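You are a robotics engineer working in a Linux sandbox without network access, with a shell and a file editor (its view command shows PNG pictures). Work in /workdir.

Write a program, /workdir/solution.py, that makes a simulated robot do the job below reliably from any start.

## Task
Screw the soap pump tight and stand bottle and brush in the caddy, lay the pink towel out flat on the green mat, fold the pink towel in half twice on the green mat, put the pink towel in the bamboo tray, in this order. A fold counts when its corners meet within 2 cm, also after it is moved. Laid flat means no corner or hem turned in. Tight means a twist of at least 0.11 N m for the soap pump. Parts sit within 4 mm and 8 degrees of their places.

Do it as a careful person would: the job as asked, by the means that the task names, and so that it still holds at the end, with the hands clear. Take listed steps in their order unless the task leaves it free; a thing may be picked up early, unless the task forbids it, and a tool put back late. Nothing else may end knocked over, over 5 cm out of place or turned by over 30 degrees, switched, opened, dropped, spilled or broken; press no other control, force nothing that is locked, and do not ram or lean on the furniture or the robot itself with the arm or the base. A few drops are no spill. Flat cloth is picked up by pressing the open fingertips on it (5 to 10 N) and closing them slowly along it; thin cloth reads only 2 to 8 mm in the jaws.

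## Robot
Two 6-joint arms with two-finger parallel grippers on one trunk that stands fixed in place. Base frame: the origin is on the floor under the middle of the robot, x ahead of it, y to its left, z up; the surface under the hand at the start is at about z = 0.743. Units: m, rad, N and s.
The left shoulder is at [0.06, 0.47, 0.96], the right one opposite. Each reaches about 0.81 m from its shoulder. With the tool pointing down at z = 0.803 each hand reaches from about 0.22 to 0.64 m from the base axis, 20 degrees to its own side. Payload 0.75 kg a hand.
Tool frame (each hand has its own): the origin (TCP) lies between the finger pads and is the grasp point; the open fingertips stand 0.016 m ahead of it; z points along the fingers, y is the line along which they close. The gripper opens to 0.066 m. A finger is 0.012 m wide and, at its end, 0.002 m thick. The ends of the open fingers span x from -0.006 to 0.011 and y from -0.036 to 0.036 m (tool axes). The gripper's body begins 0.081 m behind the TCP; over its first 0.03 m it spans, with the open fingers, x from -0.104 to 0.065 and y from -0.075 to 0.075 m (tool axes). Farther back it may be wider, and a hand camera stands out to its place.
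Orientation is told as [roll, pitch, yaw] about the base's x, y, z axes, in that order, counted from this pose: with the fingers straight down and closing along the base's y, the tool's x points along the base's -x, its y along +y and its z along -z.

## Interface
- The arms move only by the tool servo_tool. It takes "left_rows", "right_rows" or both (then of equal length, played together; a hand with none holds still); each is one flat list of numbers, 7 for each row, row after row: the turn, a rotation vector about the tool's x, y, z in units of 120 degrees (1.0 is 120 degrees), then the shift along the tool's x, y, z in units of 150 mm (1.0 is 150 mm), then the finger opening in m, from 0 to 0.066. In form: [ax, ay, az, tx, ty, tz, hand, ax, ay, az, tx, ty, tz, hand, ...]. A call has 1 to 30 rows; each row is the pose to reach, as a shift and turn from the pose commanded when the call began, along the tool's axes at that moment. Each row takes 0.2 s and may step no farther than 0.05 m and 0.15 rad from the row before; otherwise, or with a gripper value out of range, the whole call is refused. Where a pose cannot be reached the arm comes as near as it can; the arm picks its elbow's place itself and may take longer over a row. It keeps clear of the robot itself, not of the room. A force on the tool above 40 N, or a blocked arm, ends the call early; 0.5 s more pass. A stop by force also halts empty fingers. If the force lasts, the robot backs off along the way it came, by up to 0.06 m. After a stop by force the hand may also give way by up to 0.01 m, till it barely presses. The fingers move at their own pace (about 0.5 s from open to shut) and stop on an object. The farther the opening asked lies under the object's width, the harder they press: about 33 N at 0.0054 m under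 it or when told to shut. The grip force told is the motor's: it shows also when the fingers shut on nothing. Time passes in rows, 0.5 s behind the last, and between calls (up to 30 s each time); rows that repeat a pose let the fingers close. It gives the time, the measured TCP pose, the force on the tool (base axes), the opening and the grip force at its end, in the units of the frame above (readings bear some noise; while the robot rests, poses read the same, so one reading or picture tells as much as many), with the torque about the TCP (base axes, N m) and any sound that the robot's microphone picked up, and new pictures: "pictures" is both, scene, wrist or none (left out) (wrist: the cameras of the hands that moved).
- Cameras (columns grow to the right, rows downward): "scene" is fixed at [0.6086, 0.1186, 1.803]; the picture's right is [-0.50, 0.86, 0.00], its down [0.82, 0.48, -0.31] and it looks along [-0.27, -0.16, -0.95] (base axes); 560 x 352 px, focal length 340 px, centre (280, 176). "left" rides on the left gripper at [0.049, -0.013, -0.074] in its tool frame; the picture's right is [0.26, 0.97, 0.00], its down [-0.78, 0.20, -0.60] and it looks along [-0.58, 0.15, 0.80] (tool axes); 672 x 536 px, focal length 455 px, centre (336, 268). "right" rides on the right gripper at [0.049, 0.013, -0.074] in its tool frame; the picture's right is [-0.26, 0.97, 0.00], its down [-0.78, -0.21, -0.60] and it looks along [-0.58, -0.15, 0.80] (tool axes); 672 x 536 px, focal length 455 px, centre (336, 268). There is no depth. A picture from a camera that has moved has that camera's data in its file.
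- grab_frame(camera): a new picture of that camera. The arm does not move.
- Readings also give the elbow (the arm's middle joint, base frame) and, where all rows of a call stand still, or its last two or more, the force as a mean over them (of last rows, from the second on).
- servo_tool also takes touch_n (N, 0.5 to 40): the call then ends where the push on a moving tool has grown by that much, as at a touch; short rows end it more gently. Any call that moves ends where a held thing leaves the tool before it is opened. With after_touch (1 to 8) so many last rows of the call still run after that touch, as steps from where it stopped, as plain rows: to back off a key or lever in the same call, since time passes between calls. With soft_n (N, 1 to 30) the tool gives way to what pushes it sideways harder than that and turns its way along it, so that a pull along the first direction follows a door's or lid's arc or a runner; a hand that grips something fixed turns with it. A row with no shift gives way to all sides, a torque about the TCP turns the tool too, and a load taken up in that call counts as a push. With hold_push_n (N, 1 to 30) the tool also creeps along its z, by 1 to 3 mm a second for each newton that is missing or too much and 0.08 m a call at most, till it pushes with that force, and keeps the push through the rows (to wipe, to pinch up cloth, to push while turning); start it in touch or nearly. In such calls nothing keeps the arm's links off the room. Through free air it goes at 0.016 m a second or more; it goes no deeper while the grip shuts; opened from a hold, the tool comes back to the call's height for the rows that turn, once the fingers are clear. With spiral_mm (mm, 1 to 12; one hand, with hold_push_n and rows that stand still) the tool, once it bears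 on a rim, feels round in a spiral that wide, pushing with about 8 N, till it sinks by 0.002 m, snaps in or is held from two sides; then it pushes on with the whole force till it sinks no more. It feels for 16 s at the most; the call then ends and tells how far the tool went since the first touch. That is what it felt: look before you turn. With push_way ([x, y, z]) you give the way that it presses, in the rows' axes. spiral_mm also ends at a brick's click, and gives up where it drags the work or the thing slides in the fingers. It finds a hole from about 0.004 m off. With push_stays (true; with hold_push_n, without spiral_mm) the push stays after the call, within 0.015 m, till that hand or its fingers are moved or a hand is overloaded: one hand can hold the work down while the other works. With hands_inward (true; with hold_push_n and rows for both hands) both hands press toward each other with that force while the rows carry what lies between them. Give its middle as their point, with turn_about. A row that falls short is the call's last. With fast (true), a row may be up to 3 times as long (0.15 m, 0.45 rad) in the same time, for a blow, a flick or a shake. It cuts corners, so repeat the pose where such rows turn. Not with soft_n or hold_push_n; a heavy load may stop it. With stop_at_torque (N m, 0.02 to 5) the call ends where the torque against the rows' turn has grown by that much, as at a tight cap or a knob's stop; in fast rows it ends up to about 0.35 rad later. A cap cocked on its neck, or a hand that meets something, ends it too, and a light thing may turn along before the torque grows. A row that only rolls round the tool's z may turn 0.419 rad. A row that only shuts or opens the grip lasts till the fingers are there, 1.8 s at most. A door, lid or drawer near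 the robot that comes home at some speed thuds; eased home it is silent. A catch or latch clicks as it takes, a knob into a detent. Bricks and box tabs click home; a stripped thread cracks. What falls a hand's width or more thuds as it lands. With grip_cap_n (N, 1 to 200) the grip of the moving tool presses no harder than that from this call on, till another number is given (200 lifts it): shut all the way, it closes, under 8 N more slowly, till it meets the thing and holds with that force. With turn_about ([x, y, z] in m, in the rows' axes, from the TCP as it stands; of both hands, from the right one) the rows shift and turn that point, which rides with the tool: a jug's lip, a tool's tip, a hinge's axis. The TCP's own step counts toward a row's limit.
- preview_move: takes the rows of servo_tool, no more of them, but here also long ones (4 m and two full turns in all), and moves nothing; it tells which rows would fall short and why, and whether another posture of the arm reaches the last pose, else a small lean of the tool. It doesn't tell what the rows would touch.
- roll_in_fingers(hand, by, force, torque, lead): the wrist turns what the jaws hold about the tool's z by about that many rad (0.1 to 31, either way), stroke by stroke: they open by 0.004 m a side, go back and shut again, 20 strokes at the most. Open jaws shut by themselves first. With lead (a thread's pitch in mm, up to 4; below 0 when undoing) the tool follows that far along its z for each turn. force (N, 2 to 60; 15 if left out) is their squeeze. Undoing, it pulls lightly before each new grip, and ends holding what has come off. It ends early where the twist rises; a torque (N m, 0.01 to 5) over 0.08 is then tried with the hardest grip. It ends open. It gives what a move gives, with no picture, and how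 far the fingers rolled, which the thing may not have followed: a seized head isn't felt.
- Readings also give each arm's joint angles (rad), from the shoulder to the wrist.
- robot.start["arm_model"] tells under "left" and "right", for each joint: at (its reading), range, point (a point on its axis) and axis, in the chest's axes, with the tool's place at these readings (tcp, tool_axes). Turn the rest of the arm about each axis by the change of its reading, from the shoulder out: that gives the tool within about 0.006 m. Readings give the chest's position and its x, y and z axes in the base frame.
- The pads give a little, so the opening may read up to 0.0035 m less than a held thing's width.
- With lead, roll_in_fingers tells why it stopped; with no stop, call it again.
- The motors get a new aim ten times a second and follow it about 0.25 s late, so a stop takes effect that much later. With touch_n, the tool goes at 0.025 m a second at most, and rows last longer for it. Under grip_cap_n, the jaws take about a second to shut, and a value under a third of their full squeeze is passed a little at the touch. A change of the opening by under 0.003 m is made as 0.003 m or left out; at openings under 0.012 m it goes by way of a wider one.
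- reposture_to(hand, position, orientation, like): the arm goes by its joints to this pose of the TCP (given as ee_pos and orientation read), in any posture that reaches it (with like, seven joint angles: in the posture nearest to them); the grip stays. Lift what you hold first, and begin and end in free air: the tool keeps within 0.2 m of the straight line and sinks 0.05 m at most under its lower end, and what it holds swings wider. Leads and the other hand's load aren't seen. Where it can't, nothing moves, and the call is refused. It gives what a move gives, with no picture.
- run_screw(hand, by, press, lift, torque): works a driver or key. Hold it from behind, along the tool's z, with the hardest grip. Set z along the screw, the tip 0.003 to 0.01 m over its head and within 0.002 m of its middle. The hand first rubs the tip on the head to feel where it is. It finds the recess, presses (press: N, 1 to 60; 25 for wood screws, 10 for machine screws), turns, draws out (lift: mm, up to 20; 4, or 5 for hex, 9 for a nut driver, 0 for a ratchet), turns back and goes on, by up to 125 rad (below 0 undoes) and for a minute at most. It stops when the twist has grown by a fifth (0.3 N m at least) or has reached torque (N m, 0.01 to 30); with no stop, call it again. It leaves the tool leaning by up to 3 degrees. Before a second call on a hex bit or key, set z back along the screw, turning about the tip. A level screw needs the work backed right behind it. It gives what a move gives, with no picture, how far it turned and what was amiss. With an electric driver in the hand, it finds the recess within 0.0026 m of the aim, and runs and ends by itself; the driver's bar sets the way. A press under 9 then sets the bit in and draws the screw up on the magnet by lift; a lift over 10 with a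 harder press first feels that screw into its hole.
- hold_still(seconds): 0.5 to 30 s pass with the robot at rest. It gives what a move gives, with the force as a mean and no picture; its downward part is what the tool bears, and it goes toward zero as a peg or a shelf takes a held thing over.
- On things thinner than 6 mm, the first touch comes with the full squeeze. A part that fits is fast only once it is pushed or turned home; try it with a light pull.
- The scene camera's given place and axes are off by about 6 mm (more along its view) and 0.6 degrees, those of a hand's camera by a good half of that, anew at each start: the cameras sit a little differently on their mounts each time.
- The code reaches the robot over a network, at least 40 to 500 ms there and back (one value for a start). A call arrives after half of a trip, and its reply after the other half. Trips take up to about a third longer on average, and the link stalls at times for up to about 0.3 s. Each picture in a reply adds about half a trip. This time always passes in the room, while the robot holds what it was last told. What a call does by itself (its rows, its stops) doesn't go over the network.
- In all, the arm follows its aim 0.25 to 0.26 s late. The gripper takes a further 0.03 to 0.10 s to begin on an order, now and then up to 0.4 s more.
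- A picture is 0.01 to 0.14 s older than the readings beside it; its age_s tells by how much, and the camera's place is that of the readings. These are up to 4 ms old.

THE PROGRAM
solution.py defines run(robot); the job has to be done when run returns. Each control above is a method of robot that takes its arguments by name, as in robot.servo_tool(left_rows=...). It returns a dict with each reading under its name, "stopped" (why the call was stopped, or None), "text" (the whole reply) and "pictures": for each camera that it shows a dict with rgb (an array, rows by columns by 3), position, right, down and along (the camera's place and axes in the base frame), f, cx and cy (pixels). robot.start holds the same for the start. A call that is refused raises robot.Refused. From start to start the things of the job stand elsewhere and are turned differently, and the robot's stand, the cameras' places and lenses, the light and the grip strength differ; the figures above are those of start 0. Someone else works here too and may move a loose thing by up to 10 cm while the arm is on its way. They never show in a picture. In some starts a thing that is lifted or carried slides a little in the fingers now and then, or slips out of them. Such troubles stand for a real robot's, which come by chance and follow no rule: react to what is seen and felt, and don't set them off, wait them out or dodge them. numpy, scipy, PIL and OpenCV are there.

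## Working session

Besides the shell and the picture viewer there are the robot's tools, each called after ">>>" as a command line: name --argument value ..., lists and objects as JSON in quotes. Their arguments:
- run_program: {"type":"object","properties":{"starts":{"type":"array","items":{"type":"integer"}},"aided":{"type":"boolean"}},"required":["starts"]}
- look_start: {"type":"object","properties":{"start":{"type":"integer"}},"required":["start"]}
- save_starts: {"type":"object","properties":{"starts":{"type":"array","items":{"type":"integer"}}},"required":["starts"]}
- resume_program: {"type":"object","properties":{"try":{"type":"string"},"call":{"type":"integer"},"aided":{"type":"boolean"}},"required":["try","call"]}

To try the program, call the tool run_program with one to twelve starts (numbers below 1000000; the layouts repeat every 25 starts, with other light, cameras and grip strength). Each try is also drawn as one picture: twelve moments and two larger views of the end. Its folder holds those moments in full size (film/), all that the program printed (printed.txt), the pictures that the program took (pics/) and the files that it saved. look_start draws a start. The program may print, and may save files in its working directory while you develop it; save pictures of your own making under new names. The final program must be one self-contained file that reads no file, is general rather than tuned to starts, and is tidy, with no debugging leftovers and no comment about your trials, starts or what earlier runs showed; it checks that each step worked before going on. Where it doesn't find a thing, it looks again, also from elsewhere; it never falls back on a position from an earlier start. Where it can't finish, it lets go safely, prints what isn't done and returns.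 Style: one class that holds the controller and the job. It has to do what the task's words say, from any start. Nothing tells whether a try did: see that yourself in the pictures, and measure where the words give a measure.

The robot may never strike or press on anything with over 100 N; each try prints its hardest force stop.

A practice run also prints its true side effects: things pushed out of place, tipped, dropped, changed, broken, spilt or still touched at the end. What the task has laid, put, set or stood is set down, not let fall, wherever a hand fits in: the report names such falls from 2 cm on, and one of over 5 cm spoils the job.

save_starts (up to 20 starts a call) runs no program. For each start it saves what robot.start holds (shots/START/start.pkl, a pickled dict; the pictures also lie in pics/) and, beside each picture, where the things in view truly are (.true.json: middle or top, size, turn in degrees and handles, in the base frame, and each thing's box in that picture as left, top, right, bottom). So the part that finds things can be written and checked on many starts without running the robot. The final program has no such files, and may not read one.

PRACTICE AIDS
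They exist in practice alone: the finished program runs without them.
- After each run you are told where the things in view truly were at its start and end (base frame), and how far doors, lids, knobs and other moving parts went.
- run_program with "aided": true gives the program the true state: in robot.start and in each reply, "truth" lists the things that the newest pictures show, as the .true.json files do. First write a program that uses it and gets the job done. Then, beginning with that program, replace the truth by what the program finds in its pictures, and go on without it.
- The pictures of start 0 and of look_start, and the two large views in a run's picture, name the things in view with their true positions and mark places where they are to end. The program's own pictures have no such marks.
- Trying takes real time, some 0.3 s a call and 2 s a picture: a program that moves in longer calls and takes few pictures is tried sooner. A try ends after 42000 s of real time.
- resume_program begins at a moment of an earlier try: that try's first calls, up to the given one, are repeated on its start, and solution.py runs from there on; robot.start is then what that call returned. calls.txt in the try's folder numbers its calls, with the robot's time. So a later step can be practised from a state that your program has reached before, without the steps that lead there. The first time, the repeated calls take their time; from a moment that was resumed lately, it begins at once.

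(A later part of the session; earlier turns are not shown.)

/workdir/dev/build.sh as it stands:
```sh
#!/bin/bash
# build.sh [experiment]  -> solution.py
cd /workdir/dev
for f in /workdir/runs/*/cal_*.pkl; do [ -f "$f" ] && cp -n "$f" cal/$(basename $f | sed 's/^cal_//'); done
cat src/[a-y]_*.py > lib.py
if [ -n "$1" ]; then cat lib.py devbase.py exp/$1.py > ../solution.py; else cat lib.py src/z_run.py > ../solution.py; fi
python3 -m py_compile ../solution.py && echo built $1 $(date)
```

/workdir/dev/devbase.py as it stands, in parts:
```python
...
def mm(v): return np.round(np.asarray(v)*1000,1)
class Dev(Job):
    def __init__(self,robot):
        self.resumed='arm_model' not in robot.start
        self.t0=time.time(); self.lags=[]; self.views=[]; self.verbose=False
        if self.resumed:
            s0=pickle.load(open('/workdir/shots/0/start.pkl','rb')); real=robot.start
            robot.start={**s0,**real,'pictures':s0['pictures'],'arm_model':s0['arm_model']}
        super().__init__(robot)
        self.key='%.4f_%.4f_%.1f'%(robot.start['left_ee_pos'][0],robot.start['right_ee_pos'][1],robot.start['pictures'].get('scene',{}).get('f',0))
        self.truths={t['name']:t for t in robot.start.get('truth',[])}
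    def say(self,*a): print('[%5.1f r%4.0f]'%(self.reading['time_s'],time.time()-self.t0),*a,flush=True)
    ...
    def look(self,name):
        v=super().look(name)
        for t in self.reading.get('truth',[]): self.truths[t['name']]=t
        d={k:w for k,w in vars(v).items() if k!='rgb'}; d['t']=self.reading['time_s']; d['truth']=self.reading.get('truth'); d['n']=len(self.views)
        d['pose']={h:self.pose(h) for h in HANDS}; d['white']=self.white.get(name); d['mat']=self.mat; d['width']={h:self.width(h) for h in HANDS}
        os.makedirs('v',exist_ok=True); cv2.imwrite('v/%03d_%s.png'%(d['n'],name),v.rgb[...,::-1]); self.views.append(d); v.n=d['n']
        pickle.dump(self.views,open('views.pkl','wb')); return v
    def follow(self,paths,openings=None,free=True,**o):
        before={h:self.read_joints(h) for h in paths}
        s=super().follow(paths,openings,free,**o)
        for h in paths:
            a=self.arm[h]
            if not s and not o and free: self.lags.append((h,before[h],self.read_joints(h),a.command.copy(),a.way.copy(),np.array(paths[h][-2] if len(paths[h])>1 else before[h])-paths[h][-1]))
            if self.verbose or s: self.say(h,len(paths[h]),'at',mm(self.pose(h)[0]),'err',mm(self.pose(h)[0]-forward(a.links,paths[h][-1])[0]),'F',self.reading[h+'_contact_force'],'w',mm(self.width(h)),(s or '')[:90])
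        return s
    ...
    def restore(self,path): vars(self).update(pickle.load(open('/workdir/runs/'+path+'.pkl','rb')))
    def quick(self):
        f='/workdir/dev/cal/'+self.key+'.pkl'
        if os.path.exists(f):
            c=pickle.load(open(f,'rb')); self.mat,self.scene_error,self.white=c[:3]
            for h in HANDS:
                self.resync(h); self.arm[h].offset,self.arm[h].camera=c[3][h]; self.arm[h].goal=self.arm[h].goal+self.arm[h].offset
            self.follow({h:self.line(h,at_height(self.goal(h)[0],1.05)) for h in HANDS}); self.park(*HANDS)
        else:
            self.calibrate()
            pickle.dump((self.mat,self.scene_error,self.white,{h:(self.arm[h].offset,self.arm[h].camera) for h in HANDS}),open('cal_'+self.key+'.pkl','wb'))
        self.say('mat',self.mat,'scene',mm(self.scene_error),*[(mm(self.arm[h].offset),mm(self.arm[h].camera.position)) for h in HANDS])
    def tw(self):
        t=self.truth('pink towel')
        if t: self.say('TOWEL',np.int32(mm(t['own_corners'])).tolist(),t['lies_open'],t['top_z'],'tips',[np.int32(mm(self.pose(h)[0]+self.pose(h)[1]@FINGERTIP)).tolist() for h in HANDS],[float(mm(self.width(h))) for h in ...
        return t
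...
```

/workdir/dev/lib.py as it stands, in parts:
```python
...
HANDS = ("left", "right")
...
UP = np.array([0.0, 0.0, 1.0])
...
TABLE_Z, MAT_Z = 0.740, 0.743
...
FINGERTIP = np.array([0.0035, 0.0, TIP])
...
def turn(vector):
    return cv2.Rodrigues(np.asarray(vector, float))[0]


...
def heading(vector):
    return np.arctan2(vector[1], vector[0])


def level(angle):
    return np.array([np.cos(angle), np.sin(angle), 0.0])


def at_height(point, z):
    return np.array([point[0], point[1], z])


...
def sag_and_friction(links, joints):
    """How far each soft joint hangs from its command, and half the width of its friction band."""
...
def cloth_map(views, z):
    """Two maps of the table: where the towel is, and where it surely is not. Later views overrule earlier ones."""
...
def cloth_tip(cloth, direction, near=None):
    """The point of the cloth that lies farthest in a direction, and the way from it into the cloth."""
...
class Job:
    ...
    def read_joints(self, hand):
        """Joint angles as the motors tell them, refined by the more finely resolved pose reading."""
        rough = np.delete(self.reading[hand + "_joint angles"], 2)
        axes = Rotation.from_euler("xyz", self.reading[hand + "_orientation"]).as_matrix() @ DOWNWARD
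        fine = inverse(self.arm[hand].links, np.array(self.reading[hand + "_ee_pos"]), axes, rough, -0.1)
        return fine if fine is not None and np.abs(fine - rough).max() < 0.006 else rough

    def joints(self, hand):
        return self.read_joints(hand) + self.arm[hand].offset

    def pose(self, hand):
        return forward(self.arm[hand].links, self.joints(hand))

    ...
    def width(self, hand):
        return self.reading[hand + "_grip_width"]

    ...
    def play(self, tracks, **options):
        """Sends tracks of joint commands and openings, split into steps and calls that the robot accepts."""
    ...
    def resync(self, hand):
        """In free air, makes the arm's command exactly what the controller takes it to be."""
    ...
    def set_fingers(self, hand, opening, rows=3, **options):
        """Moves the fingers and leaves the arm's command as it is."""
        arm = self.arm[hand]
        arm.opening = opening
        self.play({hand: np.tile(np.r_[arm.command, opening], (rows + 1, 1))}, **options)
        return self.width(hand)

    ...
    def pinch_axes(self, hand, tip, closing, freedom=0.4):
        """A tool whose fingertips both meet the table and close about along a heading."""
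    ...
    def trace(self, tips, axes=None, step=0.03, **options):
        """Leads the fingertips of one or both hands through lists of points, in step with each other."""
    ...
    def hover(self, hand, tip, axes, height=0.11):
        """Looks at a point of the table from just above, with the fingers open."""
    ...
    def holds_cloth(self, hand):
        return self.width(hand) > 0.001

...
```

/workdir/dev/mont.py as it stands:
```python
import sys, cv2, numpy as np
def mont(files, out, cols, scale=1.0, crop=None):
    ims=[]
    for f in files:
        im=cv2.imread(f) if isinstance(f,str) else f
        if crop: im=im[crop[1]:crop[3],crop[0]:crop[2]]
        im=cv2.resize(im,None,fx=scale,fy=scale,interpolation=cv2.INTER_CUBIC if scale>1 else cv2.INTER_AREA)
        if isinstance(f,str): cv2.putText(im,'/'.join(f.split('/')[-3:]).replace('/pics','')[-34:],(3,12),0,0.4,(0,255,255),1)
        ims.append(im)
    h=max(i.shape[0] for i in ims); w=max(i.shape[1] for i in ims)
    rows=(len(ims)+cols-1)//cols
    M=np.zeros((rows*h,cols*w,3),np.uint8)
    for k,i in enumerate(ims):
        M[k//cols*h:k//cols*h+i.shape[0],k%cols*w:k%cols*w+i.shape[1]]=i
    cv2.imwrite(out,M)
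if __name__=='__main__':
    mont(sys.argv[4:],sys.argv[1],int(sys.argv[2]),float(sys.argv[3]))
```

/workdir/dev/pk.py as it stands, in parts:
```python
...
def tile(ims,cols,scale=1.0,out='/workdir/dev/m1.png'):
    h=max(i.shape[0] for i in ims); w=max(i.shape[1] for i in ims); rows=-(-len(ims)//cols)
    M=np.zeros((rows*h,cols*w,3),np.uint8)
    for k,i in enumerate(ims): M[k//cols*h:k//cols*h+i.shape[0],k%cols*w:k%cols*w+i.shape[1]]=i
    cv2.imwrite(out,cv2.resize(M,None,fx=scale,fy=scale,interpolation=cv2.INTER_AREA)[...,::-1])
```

>>> run_program --starts '[0,1,2,3,4,5]' --aided true

```text
start 0: the program ran to its end; ended at 150 s after 76 calls; force stops 0; side effects: none; picture: runs/010_start0/film.png
truly, at the start (base frame, m): stone caddy middle [0.323, 0.336, 0.757], turned -95.0 degrees; soap bottle middle [0.481, 0.389, 0.794], turned 145.0 degrees; nail brush middle [0.439, 0.316, 0.773], turned -94.0 degrees; soap pump middle [0.336, 0.429, 0.753], turned 58.0 degrees; pink towel middle [0.608, -0.288, 0.766], its own corners [[0.627, -0.371, 0.743], [0.671, -0.278, 0.743], [0.59, -0.146, 0.743], [0.65, -0.344, 0.805]], 20% lying open; green mat top [0.38, -0.005, 0.743], turned -90.0 degrees; towel tray top [0.37, -0.395, 0.746], turned -90.0 degrees; bamboo tray middle [0.37, -0.395, 0.751], turned -90.0 degrees
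truly, at the end (base frame, m): stone caddy middle [0.323, 0.336, 0.757], turned -95.0 degrees; soap bottle middle [0.481, 0.389, 0.794], turned 145.0 degrees; nail brush middle [0.439, 0.316, 0.773], turned -94.0 degrees; soap pump middle [0.336, 0.429, 0.753], turned 58.0 degrees; pink towel middle [0.336, -0.17, 0.758], its own corners [[0.405, -0.013, 0.781], [0.174, -0.152, 0.744], [0.522, -0.226, 0.757], [0.27, -0.287, 0.743]], 37% lying open; green mat top [0.38, -0.005, 0.743], turned -90.0 degrees; towel tray top [0.37, -0.395, 0.746], turned -90.0 degrees; teal t-shirt middle [0.437, 0.72, 0.742], its own corners (two of the hem, then the upper outer ends) [[0.205, 0.553, 0.742], [0.205, 0.886, 0.742], [0.551, 0.972, 0.743], [0.551, 0.467, 0.743]], the middle of its top edge [0.639, 0.72, 0.742], 100% lying open; bamboo tray middle [0.37, -0.395, 0.751], turned -90.0 degrees
at64(7.1)]
[ 38.0 r 285] length 0.4178524205381118
[ 38.0 r 294] TOWEL [[411, -18, 890], [313, -61, 1054], [400, 19, 1292], [390, 57, 1169]] 0.08 1.32 tips [[285, 258, 1063], [368, -30, 1308]] [66.0, 6.6]
[ 48.7 r 397] corner left [366.  -12.7   0. ] [-0.2218 -0.9751 -0.    ]
[ 52.8 r 429] press [5.]
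[ 54.1 r 443] press [0.3]
[ 59.4 r 512] width [np.float64(4.0)]
[ 59.4 r 518] TOWEL [[373, -7, 778], [305, -117, 765], [392, -198, 927], [389, -163, 823]] 0.2 0.994 tips [[359, -31, 775], [374, -217, 982]] [4.0, 6.4]
[ 69.5 r 619] length 0.5776335327040902
[ 69.5 r 626] TOWEL [[384, 53, 1300], [407, -12, 1060], [369, -62, 818], [307, 102, 929]] 0.09 1.32 tips [[370, 30, 1311], [288, -256, 1061]] [3.7, 66.0]
[ 80.1 r 708] corner right [403.3  -1.3   0. ] [-0.6523  0.7579 -0.    ]
[ 84.7 r 752] press [6.9]
[ 86.5 r 778] right 1 at [389.9  18.3 768.6] err [1.1 2.7 6.7] F [-7.7, -11.4, 1.3] w 34.6 stopped in row 1 (right hand): the held thing left the tool; the commanded pose is now the
[ 86.5 r 778] press [-5.]
[ 87.9 r 798] press [4.6]
[ 89.0 r 815] press [0.1]
[ 94.1 r 882] width [np.float64(4.2)]
[ 94.1 r 888] TOWEL [[378, 246, 1148], [447, 190, 884], [415, -4, 778], [375, 258, 746]] 0.15 1.15 tips [[371, 219, 1145], [391, 16, 775]] [3.3, 4.2]
[ 94.1 r 888] state diag time 94.1
[ 99.7 r 939] TOWEL [[237, 202, 1024], [251, 42, 783], [242, -318, 1017], [228, -156, 789]] 0.22 1.027 tips [[223, 177, 1023], [220, -295, 1012]] [3.4, 4.2]
[106.0 r 993] TOWEL [[509, 206, 765], [284, 46, 746], [519, -317, 772], [289, -157, 753]] 0.56 0.778 tips [[506, 179, 764], [508, -289, 768]] [3.3, 4.3]
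[113.8 r1081] TOWEL [[509, 200, 776], [283, 44, 746], [521, -317, 771], [291, -159, 753]] 0.56 0.778 tips [[213, 143, 1010], [510, -289, 768]] [66.0, 4.2]
[117.7 r1119] corner left [280.7  41.3   0. ] [ 0.9589 -0.2837 -0.    ]
[121.8 r1169] press [5.2]
[123.0 r1185] press [0.1]
[128.7 r1265] width [np.float64(0.0)]
[128.7 r1265] state edge time 128.7
[133.6 r1333] TOWEL [[406, -12, 781], [172, -147, 743], [210, -218, 1065], [177, -257, 816]] 0.19 1.072 tips [[179, 190, 1062], [183, -202, 1061]] [0.0, 4.0]
[140.2 r1402] TOWEL [[405, -13, 781], [174, -152, 745], [523, -230, 754], [270, -287, 743]] 0.37 0.801 tips [[511, 188, 758], [508, -202, 750]] [0.0, 4.2]
[140.2 r1402] state laid time 140.2
[149.3 r1429] TOWEL [[405, -13, 781], [174, -152, 744], [522, -226, 757], [270, -287, 743]] 0.37 0.8 tips [[267, 584, 1059], [270, -584, 1060]] [40.0, 40.2]
[149.3 r1429] state flat time 149.3

start 1: the program ran to its end; ended at 49 s after 28 calls; force stops 0; side effects: guest towel is still touched; picture: runs/010_start1/film.png
truly, at the start (base frame, m): stone caddy middle [0.296, 0.326, 0.757], turned -91.0 degrees; soap bottle middle [0.643, 0.304, 0.794], turned 84.0 degrees; nail brush middle [0.384, 0.435, 0.773], turned -124.0 degrees; soap pump middle [0.527, 0.312, 0.753], turned -164.0 degrees; pink towel middle [0.669, -0.269, 0.766], its own corners [[0.662, -0.347, 0.743], [0.741, -0.283, 0.743], [0.706, -0.124, 0.743], [0.702, -0.325, 0.813]], 20% lying open; green mat top [0.38, -0.005, 0.743], turned -90.0 degrees; towel tray top [0.37, -0.395, 0.746], turned -90.0 degrees; bamboo tray middle [0.37, -0.395, 0.751], turned -90.0 degrees
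truly, at the end (base frame, m): stone caddy middle [0.296, 0.326, 0.757], turned -91.0 degrees; soap bottle middle [0.643, 0.304, 0.794], turned 84.0 degrees; nail brush middle [0.384, 0.435, 0.773], turned -124.0 degrees; soap pump middle [0.527, 0.312, 0.753], turned -164.0 degrees; pink towel middle [0.351, -0.158, 0.822], its own corners [[0.329, -0.027, 0.746], [0.274, 0.005, 0.746], [0.409, -0.209, 0.924], [0.423, -0.299, 0.826]], 24% lying open; green mat top [0.38, -0.005, 0.743], turned -90.0 degrees; towel tray top [0.37, -0.395, 0.746], turned -90.0 degrees; bamboo tray middle [0.37, -0.395, 0.751], turned -90.0 degrees
[  6.5 r  15] mat [ 0.3787 -0.0032  0.0053] scene [ 1.9 -1.6  3.5 -3.4 -0.9  5.2] (array([-11.9,  -5.7,   4.2,  13.3,  12.2, -52.5]), array([ 42.4, -11.2, -70.5])) (array([ -0.6,  -2.2,  -3.3,  17.9,   4.8, -57.2]), array([ 46.4,  14.6, -71.6]))
[ 15.0 r  51] press [2.2]
[ 15.8 r  61] press [-0.5]
[ 24.2 r 172] width [np.float64(7.0)]
[ 32.0 r 275] length 0.41840087821890737
[ 32.0 r 279] TOWEL [[318, -86, 864], [331, 4, 924], [410, 20, 1309], [438, 6, 1151]] 0.09 1.322 tips [[283, 263, 1065], [367, -31, 1316]] [66.0, 6.6]
[ 39.9 r 366] corner left [278.    6.7   0. ] [ 0.5355 -0.8445 -0.    ]
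[ 42.8 r 393] press [4.7]
[ 43.6 r 402] press [0.1]
[ 49.4 r 460] left 2 at [292.2 -13.6 793.3] err [ 1.6 -0.4  4.2] F [-2.7, 5.6, -0.5] w 0.0 stopped in row 2 (left hand): the held thing left the tool; the commanded pose is now the 
[ 49.4 r 460] width [np.float64(0.0)]
[ 49.4 r 460] FAIL the towel's corner was missed

start 2: the program ran to its end; ended at 135 s after 74 calls; force stops 0; side effects: none; picture: runs/010_start2/film.png
truly, at the start (base frame, m): stone caddy middle [0.318, 0.327, 0.757], turned -92.0 degrees; soap bottle middle [0.471, 0.311, 0.794], turned -99.0 degrees; nail brush middle [0.373, 0.416, 0.773], turned 129.0 degrees; soap pump middle [0.564, 0.314, 0.753], turned -39.0 degrees; pink towel middle [0.623, -0.268, 0.765], its own corners [[0.632, -0.345, 0.743], [0.689, -0.262, 0.743], [0.626, -0.123, 0.743], [0.663, -0.326, 0.806]], 21% lying open; green mat top [0.38, -0.005, 0.743], turned -90.0 degrees; towel tray top [0.37, -0.395, 0.746], turned -90.0 degrees; bamboo tray middle [0.37, -0.395, 0.751], turned -90.0 degrees
truly, at the end (base frame, m): stone caddy middle [0.318, 0.327, 0.757], turned -92.0 degrees; soap bottle middle [0.471, 0.311, 0.794], turned -99.0 degrees; nail brush middle [0.373, 0.416, 0.773], turned 129.0 degrees; soap pump middle [0.564, 0.314, 0.753], turned -39.0 degrees; pink towel middle [0.349, -0.162, 0.761], its own corners [[0.454, -0.031, 0.746], [0.198, -0.154, 0.766], [0.516, -0.22, 0.755], [0.281, -0.188, 0.795]], 31% lying open; green mat top [0.38, -0.005, 0.743], turned -90.0 degrees; towel tray top [0.37, -0.395, 0.746], turned -90.0 degrees; teal t-shirt middle [0.436, 0.72, 0.742], its own corners (two of the hem, then the upper outer ends) [[0.205, 0.553, 0.742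], [0.205, 0.886, 0.742], [0.551, 0.972, 0.743], [0.551, 0.468, 0.743]], the middle of its top edge [0.639, 0.72, 0.742], 100% lying open; bamboo tray middle [0.37, -0.395, 0.751], turned -90.0 degrees
.2,  -2.9,  -1.1,  38. ,  10.8, -58.5]), array([ 44.6, -13.8, -71.4])) (array([ -4.6,  -2. ,   1.1,  27.6, -43.4, -42.7]), array([ 54. ,  12.7, -78.1]))
[ 18.4 r  60] press [5.2]
[ 19.5 r  73] press [-0.9]
[ 25.1 r 140] width [np.float64(2.4)]
[ 33.6 r 220] length 0.4536878653156635
[ 33.6 r 226] TOWEL [[399, -56, 862], [364, -65, 905], [370, 25, 1223], [364, 39, 1128]] 0.11 1.31 tips [[283, 262, 1068], [372, -27, 1311]] [66.1, 2.4]
[ 43.1 r 324] corner left [405.3 -18.7   0. ] [-0.6931 -0.7208 -0.    ]
[ 47.4 r 357] press [5.3]
[ 48.6 r 367] press [-0.2]
[ 53.5 r 417] width [np.float64(3.8)]
[ 53.5 r 420] TOWEL [[405, -21, 784], [339, -125, 746], [353, -200, 935], [386, -192, 845]] 0.23 1.029 tips [[394, -36, 780], [371, -226, 1024]] [3.8, 2.4]
[ 63.3 r 515] length 0.5387103935456183
[ 63.3 r 522] TOWEL [[377, 45, 1307], [418, 59, 1058], [400, -38, 810], [402, -3, 911]] 0.09 1.31 tips [[372, 26, 1305], [287, -249, 1064]] [3.2, 66.1]
[ 72.6 r 597] corner right [374.   12.7   0. ] [ 0.4146  0.91   -0.    ]
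[ 76.3 r 619] press [5.2]
[ 77.5 r 628] press [-0.2]
[ 82.0 r 665] width [np.float64(3.8)]
[ 82.0 r 672] TOWEL [[376, 239, 1121], [371, 271, 850], [370, 4, 775], [369, 189, 746]] 0.18 1.121 tips [[368, 222, 1108], [383, 29, 773]] [3.2, 3.8]
[ 82.0 r 672] state diag time 82.0
[ 87.5 r 742] TOWEL [[242, 193, 1032], [246, 23, 797], [217, -314, 1023], [263, -159, 782]] 0.19 1.032 tips [[230, 179, 1020], [237, -292, 1020]] [3.2, 3.5]
[ 93.2 r 822] TOWEL [[519, 200, 774], [300, 16, 746], [488, -304, 770], [299, -158, 752]] 0.52 0.779 tips [[513, 184, 762], [514, -286, 766]] [3.2, 3.5]
[100.4 r 924] TOWEL [[523, 201, 755], [300, 16, 746], [489, -304, 770], [299, -158, 752]] 0.52 0.779 tips [[218, 153, 1014], [516, -285, 766]] [66.1, 3.5]
[104.4 r 958] corner left [306.  18.   0.] [ 0.9951 -0.099  -0.    ]
[108.3 r 992] press [4.6]
[109.4 r1004] press [0.4]
[114.3 r1057] width [np.float64(0.0)]
[114.3 r1057] state edge time 114.3
[119.2 r1102] TOWEL [[453, -29, 746], [192, -149, 745], [178, -223, 1065], [191, -132, 809]] 0.19 1.065 tips [[185, 192, 1066], [192, -199, 1062]] [0.0, 3.2]
[125.5 r1180] TOWEL [[454, -31, 746], [198, -155, 767], [501, -215, 763], [281, -187, 795]] 0.3 0.802 tips [[516, 196, 757], [521, -199, 754]] [0.0, 3.2]
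[125.5 r1180] state laid time 125.5
[134.6 r1227] TOWEL [[454, -31, 746], [198, -154, 766], [516, -220, 755], [281, -188, 795]] 0.31 0.802 tips [[273, 585, 1063], [267, -585, 1059]] [39.9, 40.3]
[134.6 r1227] state flat time 134.6

start 3: the program crashed; ended at 20 s after 14 calls; force stops 0; side effects: none; picture: runs/010_start3/film.png
truly, at the start (base frame, m): stone caddy middle [0.351, 0.332, 0.757], turned -110.0 degrees; soap bottle middle [0.636, 0.335, 0.794], turned -66.0 degrees; nail brush middle [0.465, 0.317, 0.773], turned 95.0 degrees; soap pump middle [0.538, 0.422, 0.753], turned -82.0 degrees; pink towel middle [0.644, -0.282, 0.765], its own corners [[0.685, -0.366, 0.743], [0.707, -0.257, 0.743], [0.628, -0.142, 0.743], [0.687, -0.354, 0.796]], 21% lying open; green mat top [0.43, -0.005, 0.743], turned -90.0 degrees; towel tray top [0.42, -0.395, 0.746], turned -90.0 degrees; bamboo tray middle [0.42, -0.395, 0.751], turned -90.0 degrees
truly, at the end (base frame, m): stone caddy middle [0.351, 0.332, 0.757], turned -110.0 degrees; soap bottle middle [0.636, 0.335, 0.794], turned -66.0 degrees; nail brush middle [0.465, 0.317, 0.773], turned 95.0 degrees; soap pump middle [0.538, 0.422, 0.753], turned -82.0 degrees; pink towel middle [0.646, -0.279, 0.765], its own corners [[0.685, -0.366, 0.743], [0.707, -0.256, 0.743], [0.633, -0.138, 0.745], [0.691, -0.347, 0.797]], 21% lying open; green mat top [0.43, -0.005, 0.743], turned -90.0 degrees; towel tray top [0.42, -0.395, 0.746], turned -90.0 degrees; bamboo tray middle [0.42, -0.395, 0.751], turned -90.0 degrees; teal t-shirt middle [0.487, 0.72, 0.742], its own corners (two of the hem, then the upper outer ends) [[0.255, 0.553, 0.742], [0.255, 0.886, 0.742], [0.601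, 0.972, 0.743], [0.601, 0.467, 0.743]], the middle of its top edge [0.689, 0.72, 0.742], 100% lying open
[  6.4 r  16] mat [ 0.4278 -0.0035 -0.0007] scene [-0.1 -1.6 -0.7 -3.8 -0.3 -1.5] (array([  7.3,  -5. ,   7. , -31. ,   7.8, -33.6]), array([ 47.9, -13.6, -72.6])) (array([ -7.4,  -5.4,   2.4,  30.2,   4.1, -12.7]), array([ 45.1,  13.3, -70.5]))
[ 14.5 r  52] press [4.7]
[ 15.3 r  61] press [0.1]
[ 20.4 r 115] width [np.float64(0.0)]
Traceback (most recent call last):
  File "solution.py", line 879, in run
    j.take_diagonal(); j.state('diag')
    ~~~~~~~~~~~~~~~^^
  File "solution.py", line 789, in take_diagonal
    length = self.hanging_length(hand, other)
  File "solution.py", line 755, in hanging_length
    side = SIDE[hand]
           ~~~~^^^^^^
KeyError: None

start 4: the program ran to its end; ended at 111 s after 74 calls; force stops 0; side effects: none; picture: runs/010_start4/film.png
truly, at the start (base frame, m): stone caddy middle [0.452, 0.424, 0.757], turned -177.0 degrees; soap bottle middle [0.387, 0.31, 0.794], turned -93.0 degrees; nail brush middle [0.651, 0.266, 0.773], turned -64.0 degrees; soap pump middle [0.63, 0.415, 0.753], turned -33.0 degrees; pink towel middle [0.634, -0.274, 0.769], its own corners [[0.618, -0.348, 0.742], [0.701, -0.291, 0.743], [0.667, -0.14, 0.743], [0.673, -0.276, 0.807]], 18% lying open; green mat top [0.43, -0.005, 0.743], turned -90.0 degrees; towel tray top [0.42, -0.395, 0.746], turned -90.0 degrees; teal t-shirt middle [0.487, 0.72, 0.742], its own corners (two of the hem, then the upper outer ends) [[0.255, 0.553, 0.742], [0.255, 0.886, 0.742], [0.601, 0.972, 0.743], [0.601, 0.467, 0.743]], the middle of its top edge [0.689, 0.72, 0.742], 100% lying open; bamboo tray middle [0.42, -0.395, 0.751],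 turned -90.0 degrees
truly, at the end (base frame, m): stone caddy middle [0.452, 0.424, 0.757], turned -177.0 degrees; soap bottle middle [0.387, 0.31, 0.794], turned -93.0 degrees; nail brush middle [0.651, 0.266, 0.773], turned -64.0 degrees; soap pump middle [0.63, 0.415, 0.753], turned -33.0 degrees; pink towel middle [0.409, -0.176, 0.759], its own corners [[0.48, -0.021, 0.764], [0.249, -0.152, 0.746], [0.584, -0.216, 0.784], [0.329, -0.246, 0.79]], 35% lying open; green mat top [0.43, -0.005, 0.743], turned -90.0 degrees; towel tray top [0.42, -0.398, 0.746], turned -91.0 degrees; bamboo tray middle [0.42, -0.398, 0.751], turned -91.0 degrees; teal t-shirt middle [0.487, 0.72, 0.742], its own corners (two of the hem, then the upper outer ends) [[0.255, 0.553, 0.742], [0.255, 0.886, 0.742], [0.601, 0.972, 0.743], [0.601, 0.467, 0.743]], the middle of its top edge [0.689, 0.72, 0.742], 100% lying open
9.4,  -3.5,  -0.6,  55.5, -18.5,  27. ]), array([ 50.8, -12.7, -78.3])) (array([  1. ,   5. ,  -8.6, -46.2,  45.5, -75.2]), array([ 45.2,  15.6, -75.6]))
[ 13.8 r  48] press [3.6]
[ 14.5 r  56] press [-1.4]
[ 23.3 r 173] width [np.float64(8.0)]
[ 31.5 r 290] length 0.3714177478371349
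[ 31.5 r 293] TOWEL [[428, -52, 917], [315, 16, 1081], [408, 27, 1311], [414, -56, 1200]] 0.1 1.339 tips [[285, 252, 1064], [372, -29, 1318]] [66.0, 7.8]
[ 39.0 r 378] corner left [368.7   7.3   0. ] [ 0.2982 -0.9545 -0.    ]
[ 41.8 r 405] press [6.]
[ 42.6 r 413] press [0.2]
[ 47.0 r 462] width [np.float64(4.8)]
[ 47.0 r 464] TOWEL [[373, 0, 775], [321, -64, 777], [385, -190, 884], [403, -273, 852]] 0.23 0.967 tips [[374, -12, 779], [365, -227, 934]] [4.8, 7.6]
[ 55.0 r 557] length 0.5289387992655132
[ 55.0 r 559] TOWEL [[374, 38, 1301], [422, 97, 1101], [316, -23, 850], [370, 64, 933]] 0.1 1.328 tips [[372, 32, 1310], [288, -259, 1064]] [4.8, 65.5]
[ 61.9 r 614] corner right [345.3  23.3   0. ] [ 0.2664  0.9639 -0.    ]
[ 64.7 r 636] press [2.6]
[ 65.5 r 644] press [-0.1]
[ 70.2 r 691] width [np.float64(3.7)]
[ 70.2 r 693] TOWEL [[370, 233, 1094], [320, 287, 880], [346, 29, 782], [391, 219, 746]] 0.16 1.108 tips [[374, 221, 1098], [351, 45, 778]] [4.6, 3.7]
[ 70.2 r 693] state diag time 70.2
[ 74.9 r 761] TOWEL [[266, 190, 1007], [269, 51, 797], [270, -308, 1032], [236, -146, 800]] 0.17 1.032 tips [[270, 179, 1012], [279, -293, 1026]] [4.6, 4.1]
[ 78.9 r 835] TOWEL [[557, 186, 757], [368, 55, 746], [546, -293, 769], [350, -147, 747]] 0.56 0.772 tips [[564, 173, 763], [562, -292, 763]] [4.6, 4.1]
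[ 85.1 r 920] TOWEL [[563, 199, 757], [370, 53, 746], [546, -295, 765], [354, -147, 747]] 0.58 0.771 tips [[260, 128, 1006], [563, -295, 758]] [65.5, 4.1]
[ 87.3 r 942] corner left [372.7  46.    0. ] [ 0.9619 -0.2735 -0.    ]
[ 90.0 r 968] press [4.2]
[ 90.8 r 976] press [-0.1]
[ 94.3 r1016] width [np.float64(0.0)]
[ 94.3 r1016] state edge time 94.3
[ 99.1 r1065] TOWEL [[482, -21, 764], [246, -143, 746], [224, -228, 1070], [177, -266, 814]] 0.2 1.071 tips [[236, 187, 1061], [231, -210, 1066]] [0.0, 3.9]
[103.8 r1116] TOWEL [[480, -21, 764], [249, -152, 746], [550, -214, 763], [331, -246, 790]] 0.34 0.798 tips [[571, 181, 766], [566, -209, 757]] [0.0, 3.9]
[103.8 r1116] state laid time 103.8
[111.1 r1161] TOWEL [[480, -21, 764], [249, -152, 746], [584, -216, 784], [329, -246, 790]] 0.35 0.797 tips [[268, 589, 1051], [272, -585, 1060]] [40.0, 39.8]
[111.1 r1161] state flat time 111.1

start 5: the program ran to its end; ended at 69 s after 46 calls; force stops 0; side effects: guest towel is still touched; picture: runs/010_start5/film.png
truly, at the start (base frame, m): stone caddy middle [0.284, 0.33, 0.757], turned -97.0 degrees; soap bottle middle [0.413, 0.376, 0.794], turned -164.0 degrees; nail brush middle [0.353, 0.48, 0.773], turned -92.0 degrees; soap pump middle [0.51, 0.29, 0.753], turned 64.0 degrees; pink towel middle [0.632, -0.25, 0.767], its own corners [[0.628, -0.329, 0.743], [0.698, -0.251, 0.743], [0.63, -0.104, 0.744], [0.694, -0.275, 0.799]], 20% lying open; green mat top [0.38, -0.005, 0.743], turned -90.0 degrees; towel tray top [0.37, -0.395, 0.746], turned -90.0 degrees; bamboo tray middle [0.37, -0.395, 0.751], turned -90.0 degrees
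truly, at the end (base frame, m): stone caddy middle [0.284, 0.33, 0.757], turned -97.0 degrees; soap pump middle [0.51, 0.29, 0.753], turned 64.0 degrees; pink towel middle [0.372, 0.149, 0.844], its own corners [[0.39, 0.252, 0.902], [0.369, 0.234, 1.039], [0.469, 0.055, 0.746], [0.342, 0.004, 0.748]], 23% lying open; green mat top [0.38, -0.005, 0.743], turned -90.0 degrees; towel tray top [0.37, -0.395, 0.746], turned -90.0 degrees; bamboo tray middle [0.37, -0.395, 0.751], turned -90.0 degrees
[  6.9 r  16] mat [ 0.374  -0.004   0.0038] scene [-1.8  1.   3.9  4.3  2.1  5.7] (array([-32.8,  -8.1,   1.4,  70.1,  49. ,   2.3]), array([ 49.2, -15.3, -78.3])) (array([ -8.4,  -5. ,   2.8,  31.4,  21.2, -18.1]), array([ 51.1,  14.1, -76.3]))
[ 15.0 r  57] press [5.9]
[ 16.0 r  65] press [-1.2]
[ 20.8 r 117] width [np.float64(7.7)]
[ 28.4 r 187] length 0.39534493245020996
[ 28.4 r 189] TOWEL [[370, -100, 881], [358, 23, 956], [394, 17, 1268], [427, 46, 1165]] 0.1 1.33 tips [[291, 257, 1062], [370, -32, 1324]] [66.0, 7.3]
[ 36.0 r 277] corner left [344.  26.   0.] [ 0.0464 -0.9989 -0.    ]
[ 38.9 r 314] press [11.4]
[ 39.9 r 329] press [3.7]
[ 40.6 r 341] press [-0.6]
[ 45.0 r 403] width [np.float64(8.6)]
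[ 45.0 r 405] TOWEL [[351, -78, 746], [345, 30, 805], [373, -204, 888], [444, -259, 793]] 0.18 0.972 tips [[345, 6, 786], [368, -221, 958]] [8.6, 7.0]
[ 53.6 r 493] length 0.44960107746253164
[ 53.6 r 496] TOWEL [[412, 1, 1218], [364, 53, 1309], [450, 27, 957], [338, 46, 887]] 0.11 1.329 tips [[370, 29, 1311], [290, -253, 1065]] [7.3, 66.0]
[ 60.9 r 573] corner right [378.  -13.3   0. ] [ 0.1746  0.9846 -0.    ]
[ 63.6 r 600] press [9.1]
[ 64.5 r 610] press [0.9]
[ 69.5 r 662] right 2 at [384.6  12.3 801.6] err [2.5 2.5 8. ] F [-1.8, -2.3, -0.4] w 0.0 stopped in row 3 (right hand): the held thing left the tool; the commanded pose is now the
[ 69.5 r 662] width [np.float64(0.0)]
[ 69.5 r 662] FAIL the towel's corner was missed
```

```bash
cd /workdir
ls runs/010_start0/v; cut -c1-220 runs/010_start0/printed.txt | head -8; python3 dev/mont.py dev/m1.png 4 0.6 runs/010_start0/v/0{01,02,05,06,07,09,11,12,13,15,16,17,18,19,20,21}_*.png; cat runs/010_start0/calls.txt | sed -n 55,70p
```

```text
000_scene.png
001_right.png
002_right.png
003_left.png
004_scene.png
005_left.png
006_left.png
007_scene.png
008_right.png
009_scene.png
010_right.png
011_right.png
012_scene.png
013_scene.png
014_left.png
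015_right.png
016_scene.png
017_left.png
018_scene.png
019_left.png
020_scene.png
021_left.png
022_right.png
023_scene.png
024_scene.png
[  7.8 r  18] mat [ 0.3758 -0.0059  0.0008] scene [-4.1  1.4 -2.   2.9  5.6 -2.8] (array([-14.3,  -8.7,   4. ,  42.4,  22. ,  15.5]), array([ 47. , -12.4, -75. ])) (array([ -9. , -10.4,   8.6,  19.4,  21.5,  11.2]), arra
[ 18.8 r  64] press [4.1]
[ 20.0 r  75] press [-0.5]
[ 29.6 r 175] width [np.float64(7.1)]
[ 38.0 r 285] length 0.4178524205381118
[ 38.0 r 294] TOWEL [[411, -18, 890], [313, -61, 1054], [400, 19, 1292], [390, 57, 1169]] 0.08 1.32 tips [[285, 258, 1063], [368, -30, 1308]] [66.0, 6.6]
[ 48.7 r 397] corner left [366.  -12.7   0. ] [-0.2218 -0.9751 -0.    ]
[ 52.8 r 429] press [5.]
55 108.5 s servo_tool
56 111.1 s servo_tool
57 113.8 s servo_tool
58 114.3 s grab_frame
59 114.9 s grab_frame
60 117.7 s servo_tool
61 118.2 s grab_frame
62 120.3 s servo_tool
63 121.8 s servo_tool
64 123.0 s servo_tool
65 127.3 s servo_tool
66 128.7 s servo_tool
67 133.6 s servo_tool
68 134.0 s grab_frame
69 134.7 s grab_frame
70 135.3 s grab_frame
```

View /workdir/dev/m1.png

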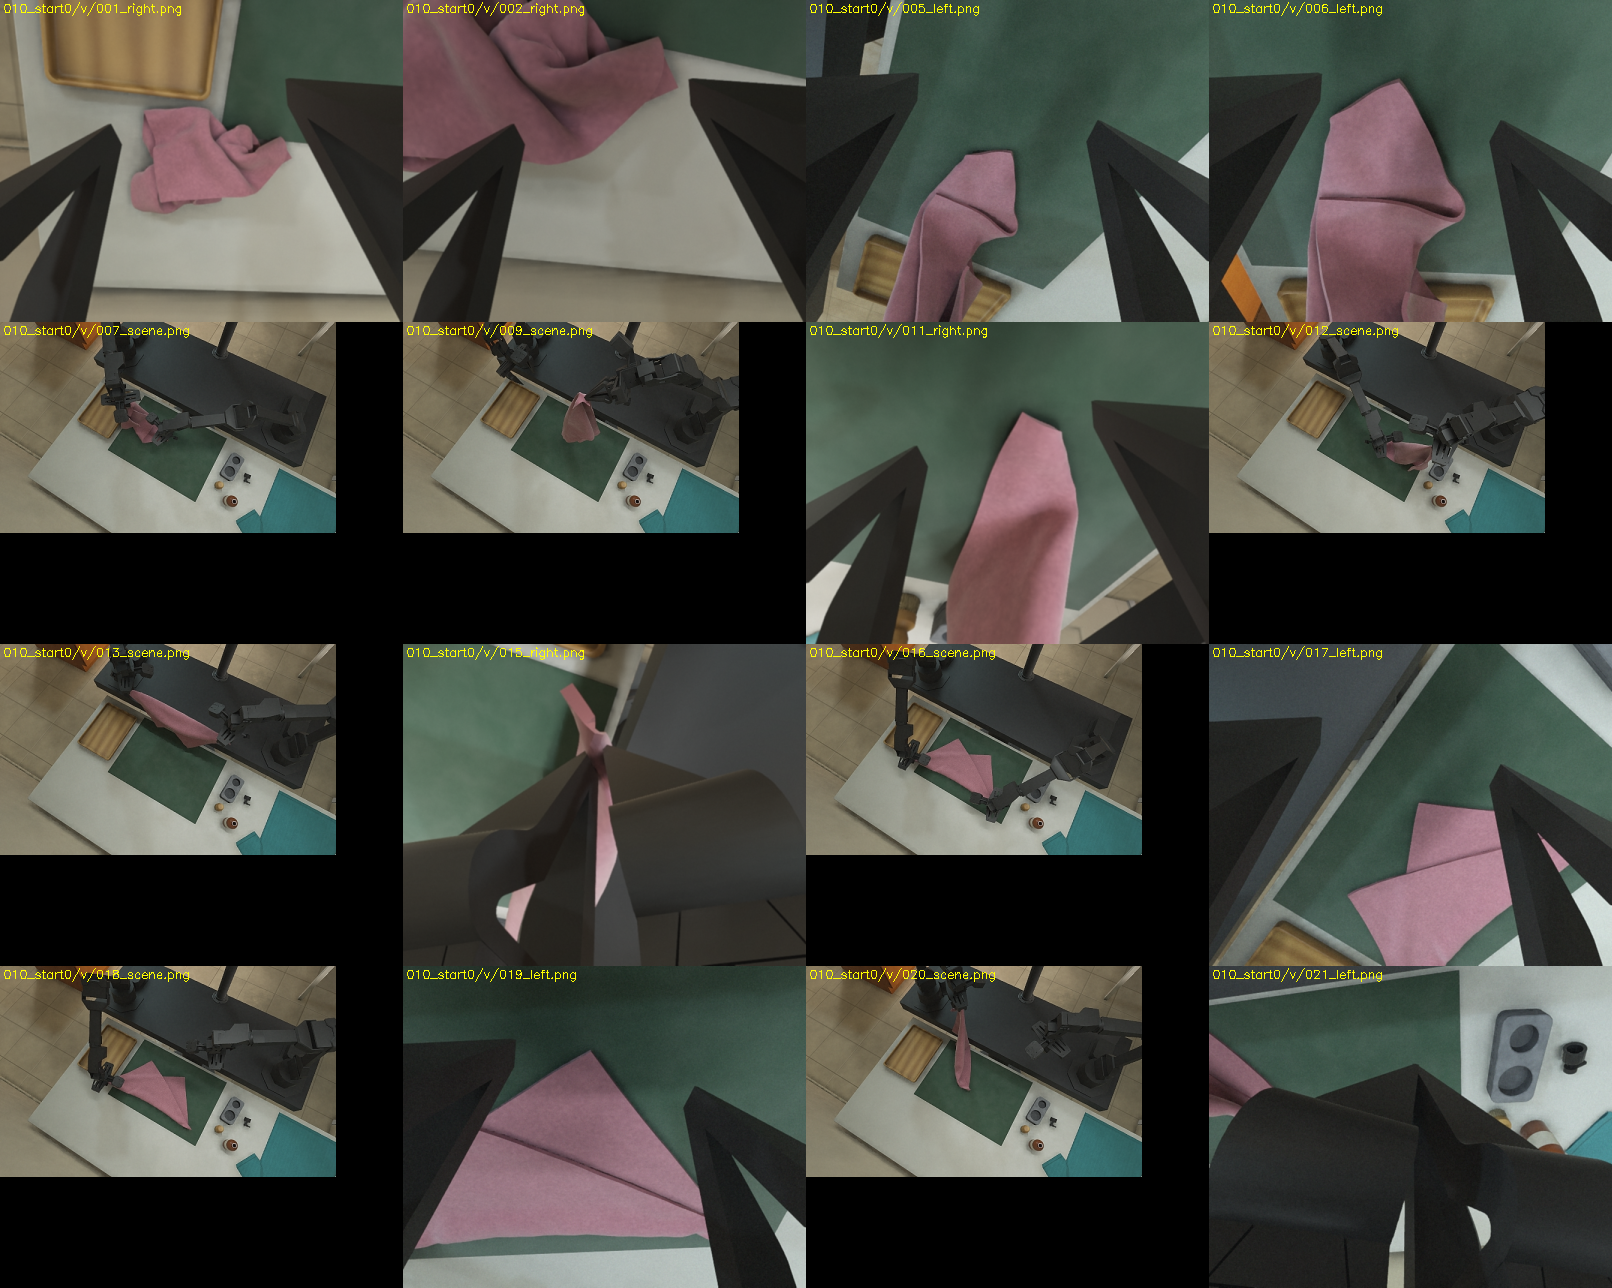

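```bash
cd /workdir; grep -h "held thing" runs/010_start*/printed.txt | head -2; python3 - <<'E'
p='/workdir/dev/devbase.py'; s=open(p).read()
s=s.replace("    def quick(self):","""    def adopt(self,path,sync=HANDS):
        self.restore(path)
        for h in HANDS:
            a=self.arm[h]; q=self.read_joints(h); a.goal=self.joints(h); a.command=q-sag_and_friction(a.links,q)[0]; a.way=np.zeros(6); a.bias*=0
            a.opening=self.width(h) if self.width(h)>.02 else 0.
            if h in sync: self.resync(h)
    def quick(self):""")
s=s.replace("(s or '')[:90]","(s or '')[:200]")
open(p,'w').write(s)
E
cat > dev/exp/pin.py <<'E'
def test(j,name,inset,side,closing,opening,mode,push=7,secs=2.4,roll=0):
    h='left'; tip=at_height(np.array(j.tw()['own_corners'][1]),MAT_Z)
    v=j.hover(h,tip,j.pinch_axes(h,tip,np.pi/2,.1)); tip,inw=cloth_tip(cloth_map([v],MAT_Z+.003)[0],level(np.pi),tip)
    p=at_height(tip+inset*inw+side*np.cross(UP,inw),MAT_Z); R=j.pinch_axes(h,p,heading(inw)+closing,.01); R=R@turn([roll,0,0])
    j.trace({h:[p+.04*UP,p+.02*UP]},{h:[R]*2},openings={h:opening}); j.trace({h:[p+(.001 if mode=='own' else .004)*UP]},{h:[R]},.008,free=False)
    j.say(name,'down',mm(j.pose(h)[0]+j.pose(h)[1]@FINGERTIP),j.reading[h+'_contact_force']); j.look(h)
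    a=j.arm[h]; ops=np.r_[[opening]*(4 if mode=='hold' else 1),np.linspace(opening,0,int(secs/.2)),0,0]; a.opening=0
    j.play({h:np.c_[np.tile(a.command,(len(ops),1)),ops]},**(dict(hold_push_n=push) if mode=='hold' else {}))
    j.say(name,'shut',mm(j.pose(h)[0]+j.pose(h)[1]@FINGERTIP),j.reading[h+'_contact_force'],mm(j.width(h))); j.look(h)
    j.trace({h:[p+.04*UP]},{h:[R]},.015); j.resync(h); j.say(name,'LIFT',mm(j.width(h))); j.look(h); j.tw()
    if j.holds_cloth(h):
        j.trace({h:[p+.008*UP-.005*inw]},{h:[R]},.015); j.set_fingers(h,opening)
def run(robot):
    j=Dev(robot); j.adopt('010_start0/diag',['left'])
    test(j,'A',.02,0,np.pi/2,.035,'hold')
    test(j,'B',.015,0,0,.05,'own')
    test(j,'C',.035,0,np.pi/2,.05,'own')
    test(j,'D',.022,0,np.pi/2,.066,'own')
    test(j,'E',.02,.005,np.pi/4,.05,'own')
    j.tw()
E
dev/build.sh pin
```

```text
[ 86.5 r 778] right 1 at [389.9  18.3 768.6] err [1.1 2.7 6.7] F [-7.7, -11.4, 1.3] w 34.6 stopped in row 1 (right hand): the held thing left the tool; the commanded pose is now the
[ 49.4 r 460] left 2 at [292.2 -13.6 793.3] err [ 1.6 -0.4  4.2] F [-2.7, 5.6, -0.5] w 0.0 stopped in row 2 (left hand): the held thing left the tool; the commanded pose is now the 
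built pin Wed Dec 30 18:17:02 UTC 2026
```

>>> resume_program --try "010_start0" --call 61 --aided true

```text
start 0: the program crashed; ended at 119 s after 0 calls; force stops 0; side effects: guest towel is still touched; picture: runs/011_start0/film.png
truly, at the start (base frame, m): stone caddy middle [0.323, 0.336, 0.757], turned -95.0 degrees; soap bottle middle [0.481, 0.389, 0.794], turned 145.0 degrees; nail brush middle [0.439, 0.316, 0.773], turned -94.0 degrees; soap pump middle [0.336, 0.429, 0.753], turned 58.0 degrees; pink towel middle [0.608, -0.288, 0.766], its own corners [[0.627, -0.371, 0.743], [0.671, -0.278, 0.743], [0.59, -0.146, 0.743], [0.65, -0.344, 0.805]], 20% lying open; green mat top [0.38, -0.005, 0.743], turned -90.0 degrees; towel tray top [0.37, -0.395, 0.746], turned -90.0 degrees; bamboo tray middle [0.37, -0.395, 0.751], turned -90.0 degrees
truly, at the end (base frame, m): stone caddy middle [0.323, 0.336, 0.757], turned -95.0 degrees; soap bottle middle [0.481, 0.389, 0.794], turned 145.0 degrees; nail brush middle [0.439, 0.316, 0.773], turned -94.0 degrees; soap pump middle [0.336, 0.429, 0.753], turned 58.0 degrees; pink towel middle [0.433, -0.057, 0.75], its own corners [[0.509, 0.2, 0.776], [0.283, 0.044, 0.746], [0.522, -0.317, 0.771], [0.292, -0.159, 0.753]], 56% lying open; green mat top [0.38, -0.005, 0.743], turned -90.0 degrees; towel tray top [0.37, -0.395, 0.746], turned -90.0 degrees; bamboo tray middle [0.37, -0.395, 0.751], turned -90.0 degrees
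Traceback (most recent call last):
  File "solution.py", line 895, in run
    j=Dev(robot); j.adopt('010_start0/diag',['left'])
  File "solution.py", line 835, in __init__
    super().__init__(robot)
    ~~~~~~~~~~~~~~~~^^^^^^^
  File "solution.py", line 358, in __init__
    self.arm = {hand: self.describe_arm(hand) for hand in HANDS}
                      ~~~~~~~~~~~~~~~~~^^^^^^
  File "solution.py", line 368, in describe_arm
    picture = start["pictures"][hand]
              ~~~~~~~~~~~~~~~~~^^^^^^
KeyError: 'right'
```

```bash
cd /workdir; python3 - <<'E'
p='/workdir/dev/devbase.py'; s=open(p).read()
s=s.replace("self.resumed='arm_model' not in robot.start","self.resumed=robot.start['time_s']>0.5")
open(p,'w').write(s)
E
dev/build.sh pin
```

```text
built pin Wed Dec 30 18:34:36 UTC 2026
```

>>> resume_program --try "010_start0" --call 61 --aided true

```text
start 0: the program ran to its end; ended at 235 s after 70 calls; force stops 0; side effects: guest towel is still touched; picture: runs/012_start0/film.png
truly, at the start (base frame, m): stone caddy middle [0.323, 0.336, 0.757], turned -95.0 degrees; soap bottle middle [0.481, 0.389, 0.794], turned 145.0 degrees; nail brush middle [0.439, 0.316, 0.773], turned -94.0 degrees; soap pump middle [0.336, 0.429, 0.753], turned 58.0 degrees; pink towel middle [0.608, -0.288, 0.766], its own corners [[0.627, -0.371, 0.743], [0.671, -0.278, 0.743], [0.59, -0.146, 0.743], [0.65, -0.344, 0.805]], 20% lying open; green mat top [0.38, -0.005, 0.743], turned -90.0 degrees; towel tray top [0.37, -0.395, 0.746], turned -90.0 degrees; bamboo tray middle [0.37, -0.395, 0.751], turned -90.0 degrees
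truly, at the end (base frame, m): stone caddy middle [0.323, 0.336, 0.757], turned -95.0 degrees; soap bottle middle [0.481, 0.389, 0.794], turned 145.0 degrees; nail brush middle [0.439, 0.316, 0.773], turned -94.0 degrees; soap pump middle [0.336, 0.429, 0.753], turned 58.0 degrees; pink towel middle [0.415, -0.062, 0.751], its own corners [[0.41, 0.184, 0.784], [0.244, 0.012, 0.746], [0.524, -0.315, 0.773], [0.299, -0.158, 0.752]], 56% lying open; green mat top [0.38, -0.005, 0.743], turned -90.0 degrees; towel tray top [0.37, -0.395, 0.746], turned -90.0 degrees; bamboo tray middle [0.37, -0.395, 0.751], turned -90.0 degrees
8 tips [[249, 54, 849], [511, -288, 767]] [66.0, 4.2]
[125.9 r  85] A down [299.2  37.9 748.6] [-6.7, 13.1, 9.8]
[135.5 r 163] A shut [301.1  32.7 748.4] [-5.4, 6.4, 10.9] 3.6
[138.2 r 185] left 3 at [300.9  41.6 797.5] err [-2.2  6.6 -2. ] F [2.3, -4.1, 1.1] w 0.0 stopped in row 3 (left hand): the held thing left the tool; the commanded pose is now the measured one
[139.4 r 194] A LIFT 0.0
[139.4 r 202] TOWEL [[488, 197, 781], [278, 36, 746], [524, -317, 772], [293, -160, 753]] 0.56 0.781 tips [[302, 34, 787], [513, -288, 769]] [0.0, 4.2]
[139.4 r 207] TOWEL [[488, 197, 781], [278, 36, 746], [524, -317, 772], [293, -160, 753]] 0.56 0.781 tips [[302, 34, 787], [513, -288, 769]] [0.0, 4.2]
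[149.9 r 276] B down [292.7  30.2 748.4] [0.5, -1.2, 9.6]
[155.2 r 322] B shut [297.2  30.2 748.5] [1.1, 2.6, 7.6] 3.4
[158.6 r 365] B LIFT 3.4
[158.6 r 384] TOWEL [[465, 194, 781], [295, 30, 785], [524, -316, 773], [294, -159, 752]] 0.56 0.795 tips [[291, 28, 785], [513, -288, 770]] [3.4, 4.2]
[163.1 r 443] TOWEL [[465, 194, 781], [275, 29, 746], [524, -316, 773], [294, -159, 752]] 0.57 0.781 tips [[285, 31, 750], [513, -287, 770]] [49.5, 4.2]
[171.5 r 551] C down [299.6  20.5 748.9] [-7.1, 12.9, 9.8]
[177.3 r 620] C shut [301.8  16.6 748.9] [-0.6, 0.1, 8.3] 4.0
[180.7 r 658] C LIFT 4.0
[180.7 r 668] TOWEL [[441, 189, 783], [269, 16, 781], [523, -315, 773], [301, -152, 752]] 0.52 0.791 tips [[302, 20, 785], [513, -286, 770]] [4.0, 4.2]
[185.2 r 698] TOWEL [[440, 189, 783], [257, 16, 746], [523, -314, 773], [300, -156, 752]] 0.56 0.783 tips [[294, 19, 750], [512, -286, 770]] [50.0, 4.2]
[191.7 r 745] D down [277.5  15.1 748.5] [-5.5, 11.2, 9.5]
[202.8 r 872] D shut [279.2  10.3 748.6] [-3.9, 5.7, 6.2] 8.1
[206.2 r 929] D LIFT 7.7
[206.2 r 948] TOWEL [[427, 187, 784], [270, 15, 808], [524, -314, 773], [299, -157, 752]] 0.53 0.808 tips [[278, 15, 785], [513, -286, 770]] [7.7, 4.2]
[210.7 r 988] TOWEL [[427, 186, 784], [252, 11, 748], [524, -314, 773], [299, -158, 752]] 0.56 0.784 tips [[272, 15, 749], [513, -286, 770]] [65.6, 4.2]
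[218.5 r1060] E down [268.7  15.9 748.1] [-4.2, 5.9, 13.5]
[225.8 r1123] E shut [275.3  16.  748.2] [0.1, 5.6, 11.1] 3.7
[229.3 r1152] E LIFT 3.5
[229.3 r1163] TOWEL [[411, 184, 784], [270, 19, 788], [524, -315, 773], [299, -158, 752]] 0.55 0.802 tips [[269, 13, 784], [513, -287, 770]] [3.5, 4.2]
[233.9 r1194] TOWEL [[410, 184, 784], [244, 12, 746], [524, -315, 773], [299, -158, 752]] 0.56 0.784 tips [[261, 15, 748], [513, -287, 770]] [50.2, 4.1]
```

```bash
cd /workdir; ls runs/012_start0/v | tr '\n' ' '; python3 dev/mont.py dev/m1.png 4 0.55 runs/012_start0/v/*_left.png
```

```text
000_scene.png 001_left.png 002_left.png 003_left.png 004_left.png 005_scene.png 006_scene.png 007_left.png 008_left.png 009_left.png 010_left.png 011_scene.png 012_scene.png 013_left.png 014_left.png 015_left.png 016_left.png 017_scene.png 018_scene.png 019_left.png 020_left.png 021_left.png 022_left.png 023_scene.png 024_scene.png 025_left.png 026_left.png 027_left.png 028_left.png 029_scene.png 030_scene.png 
```

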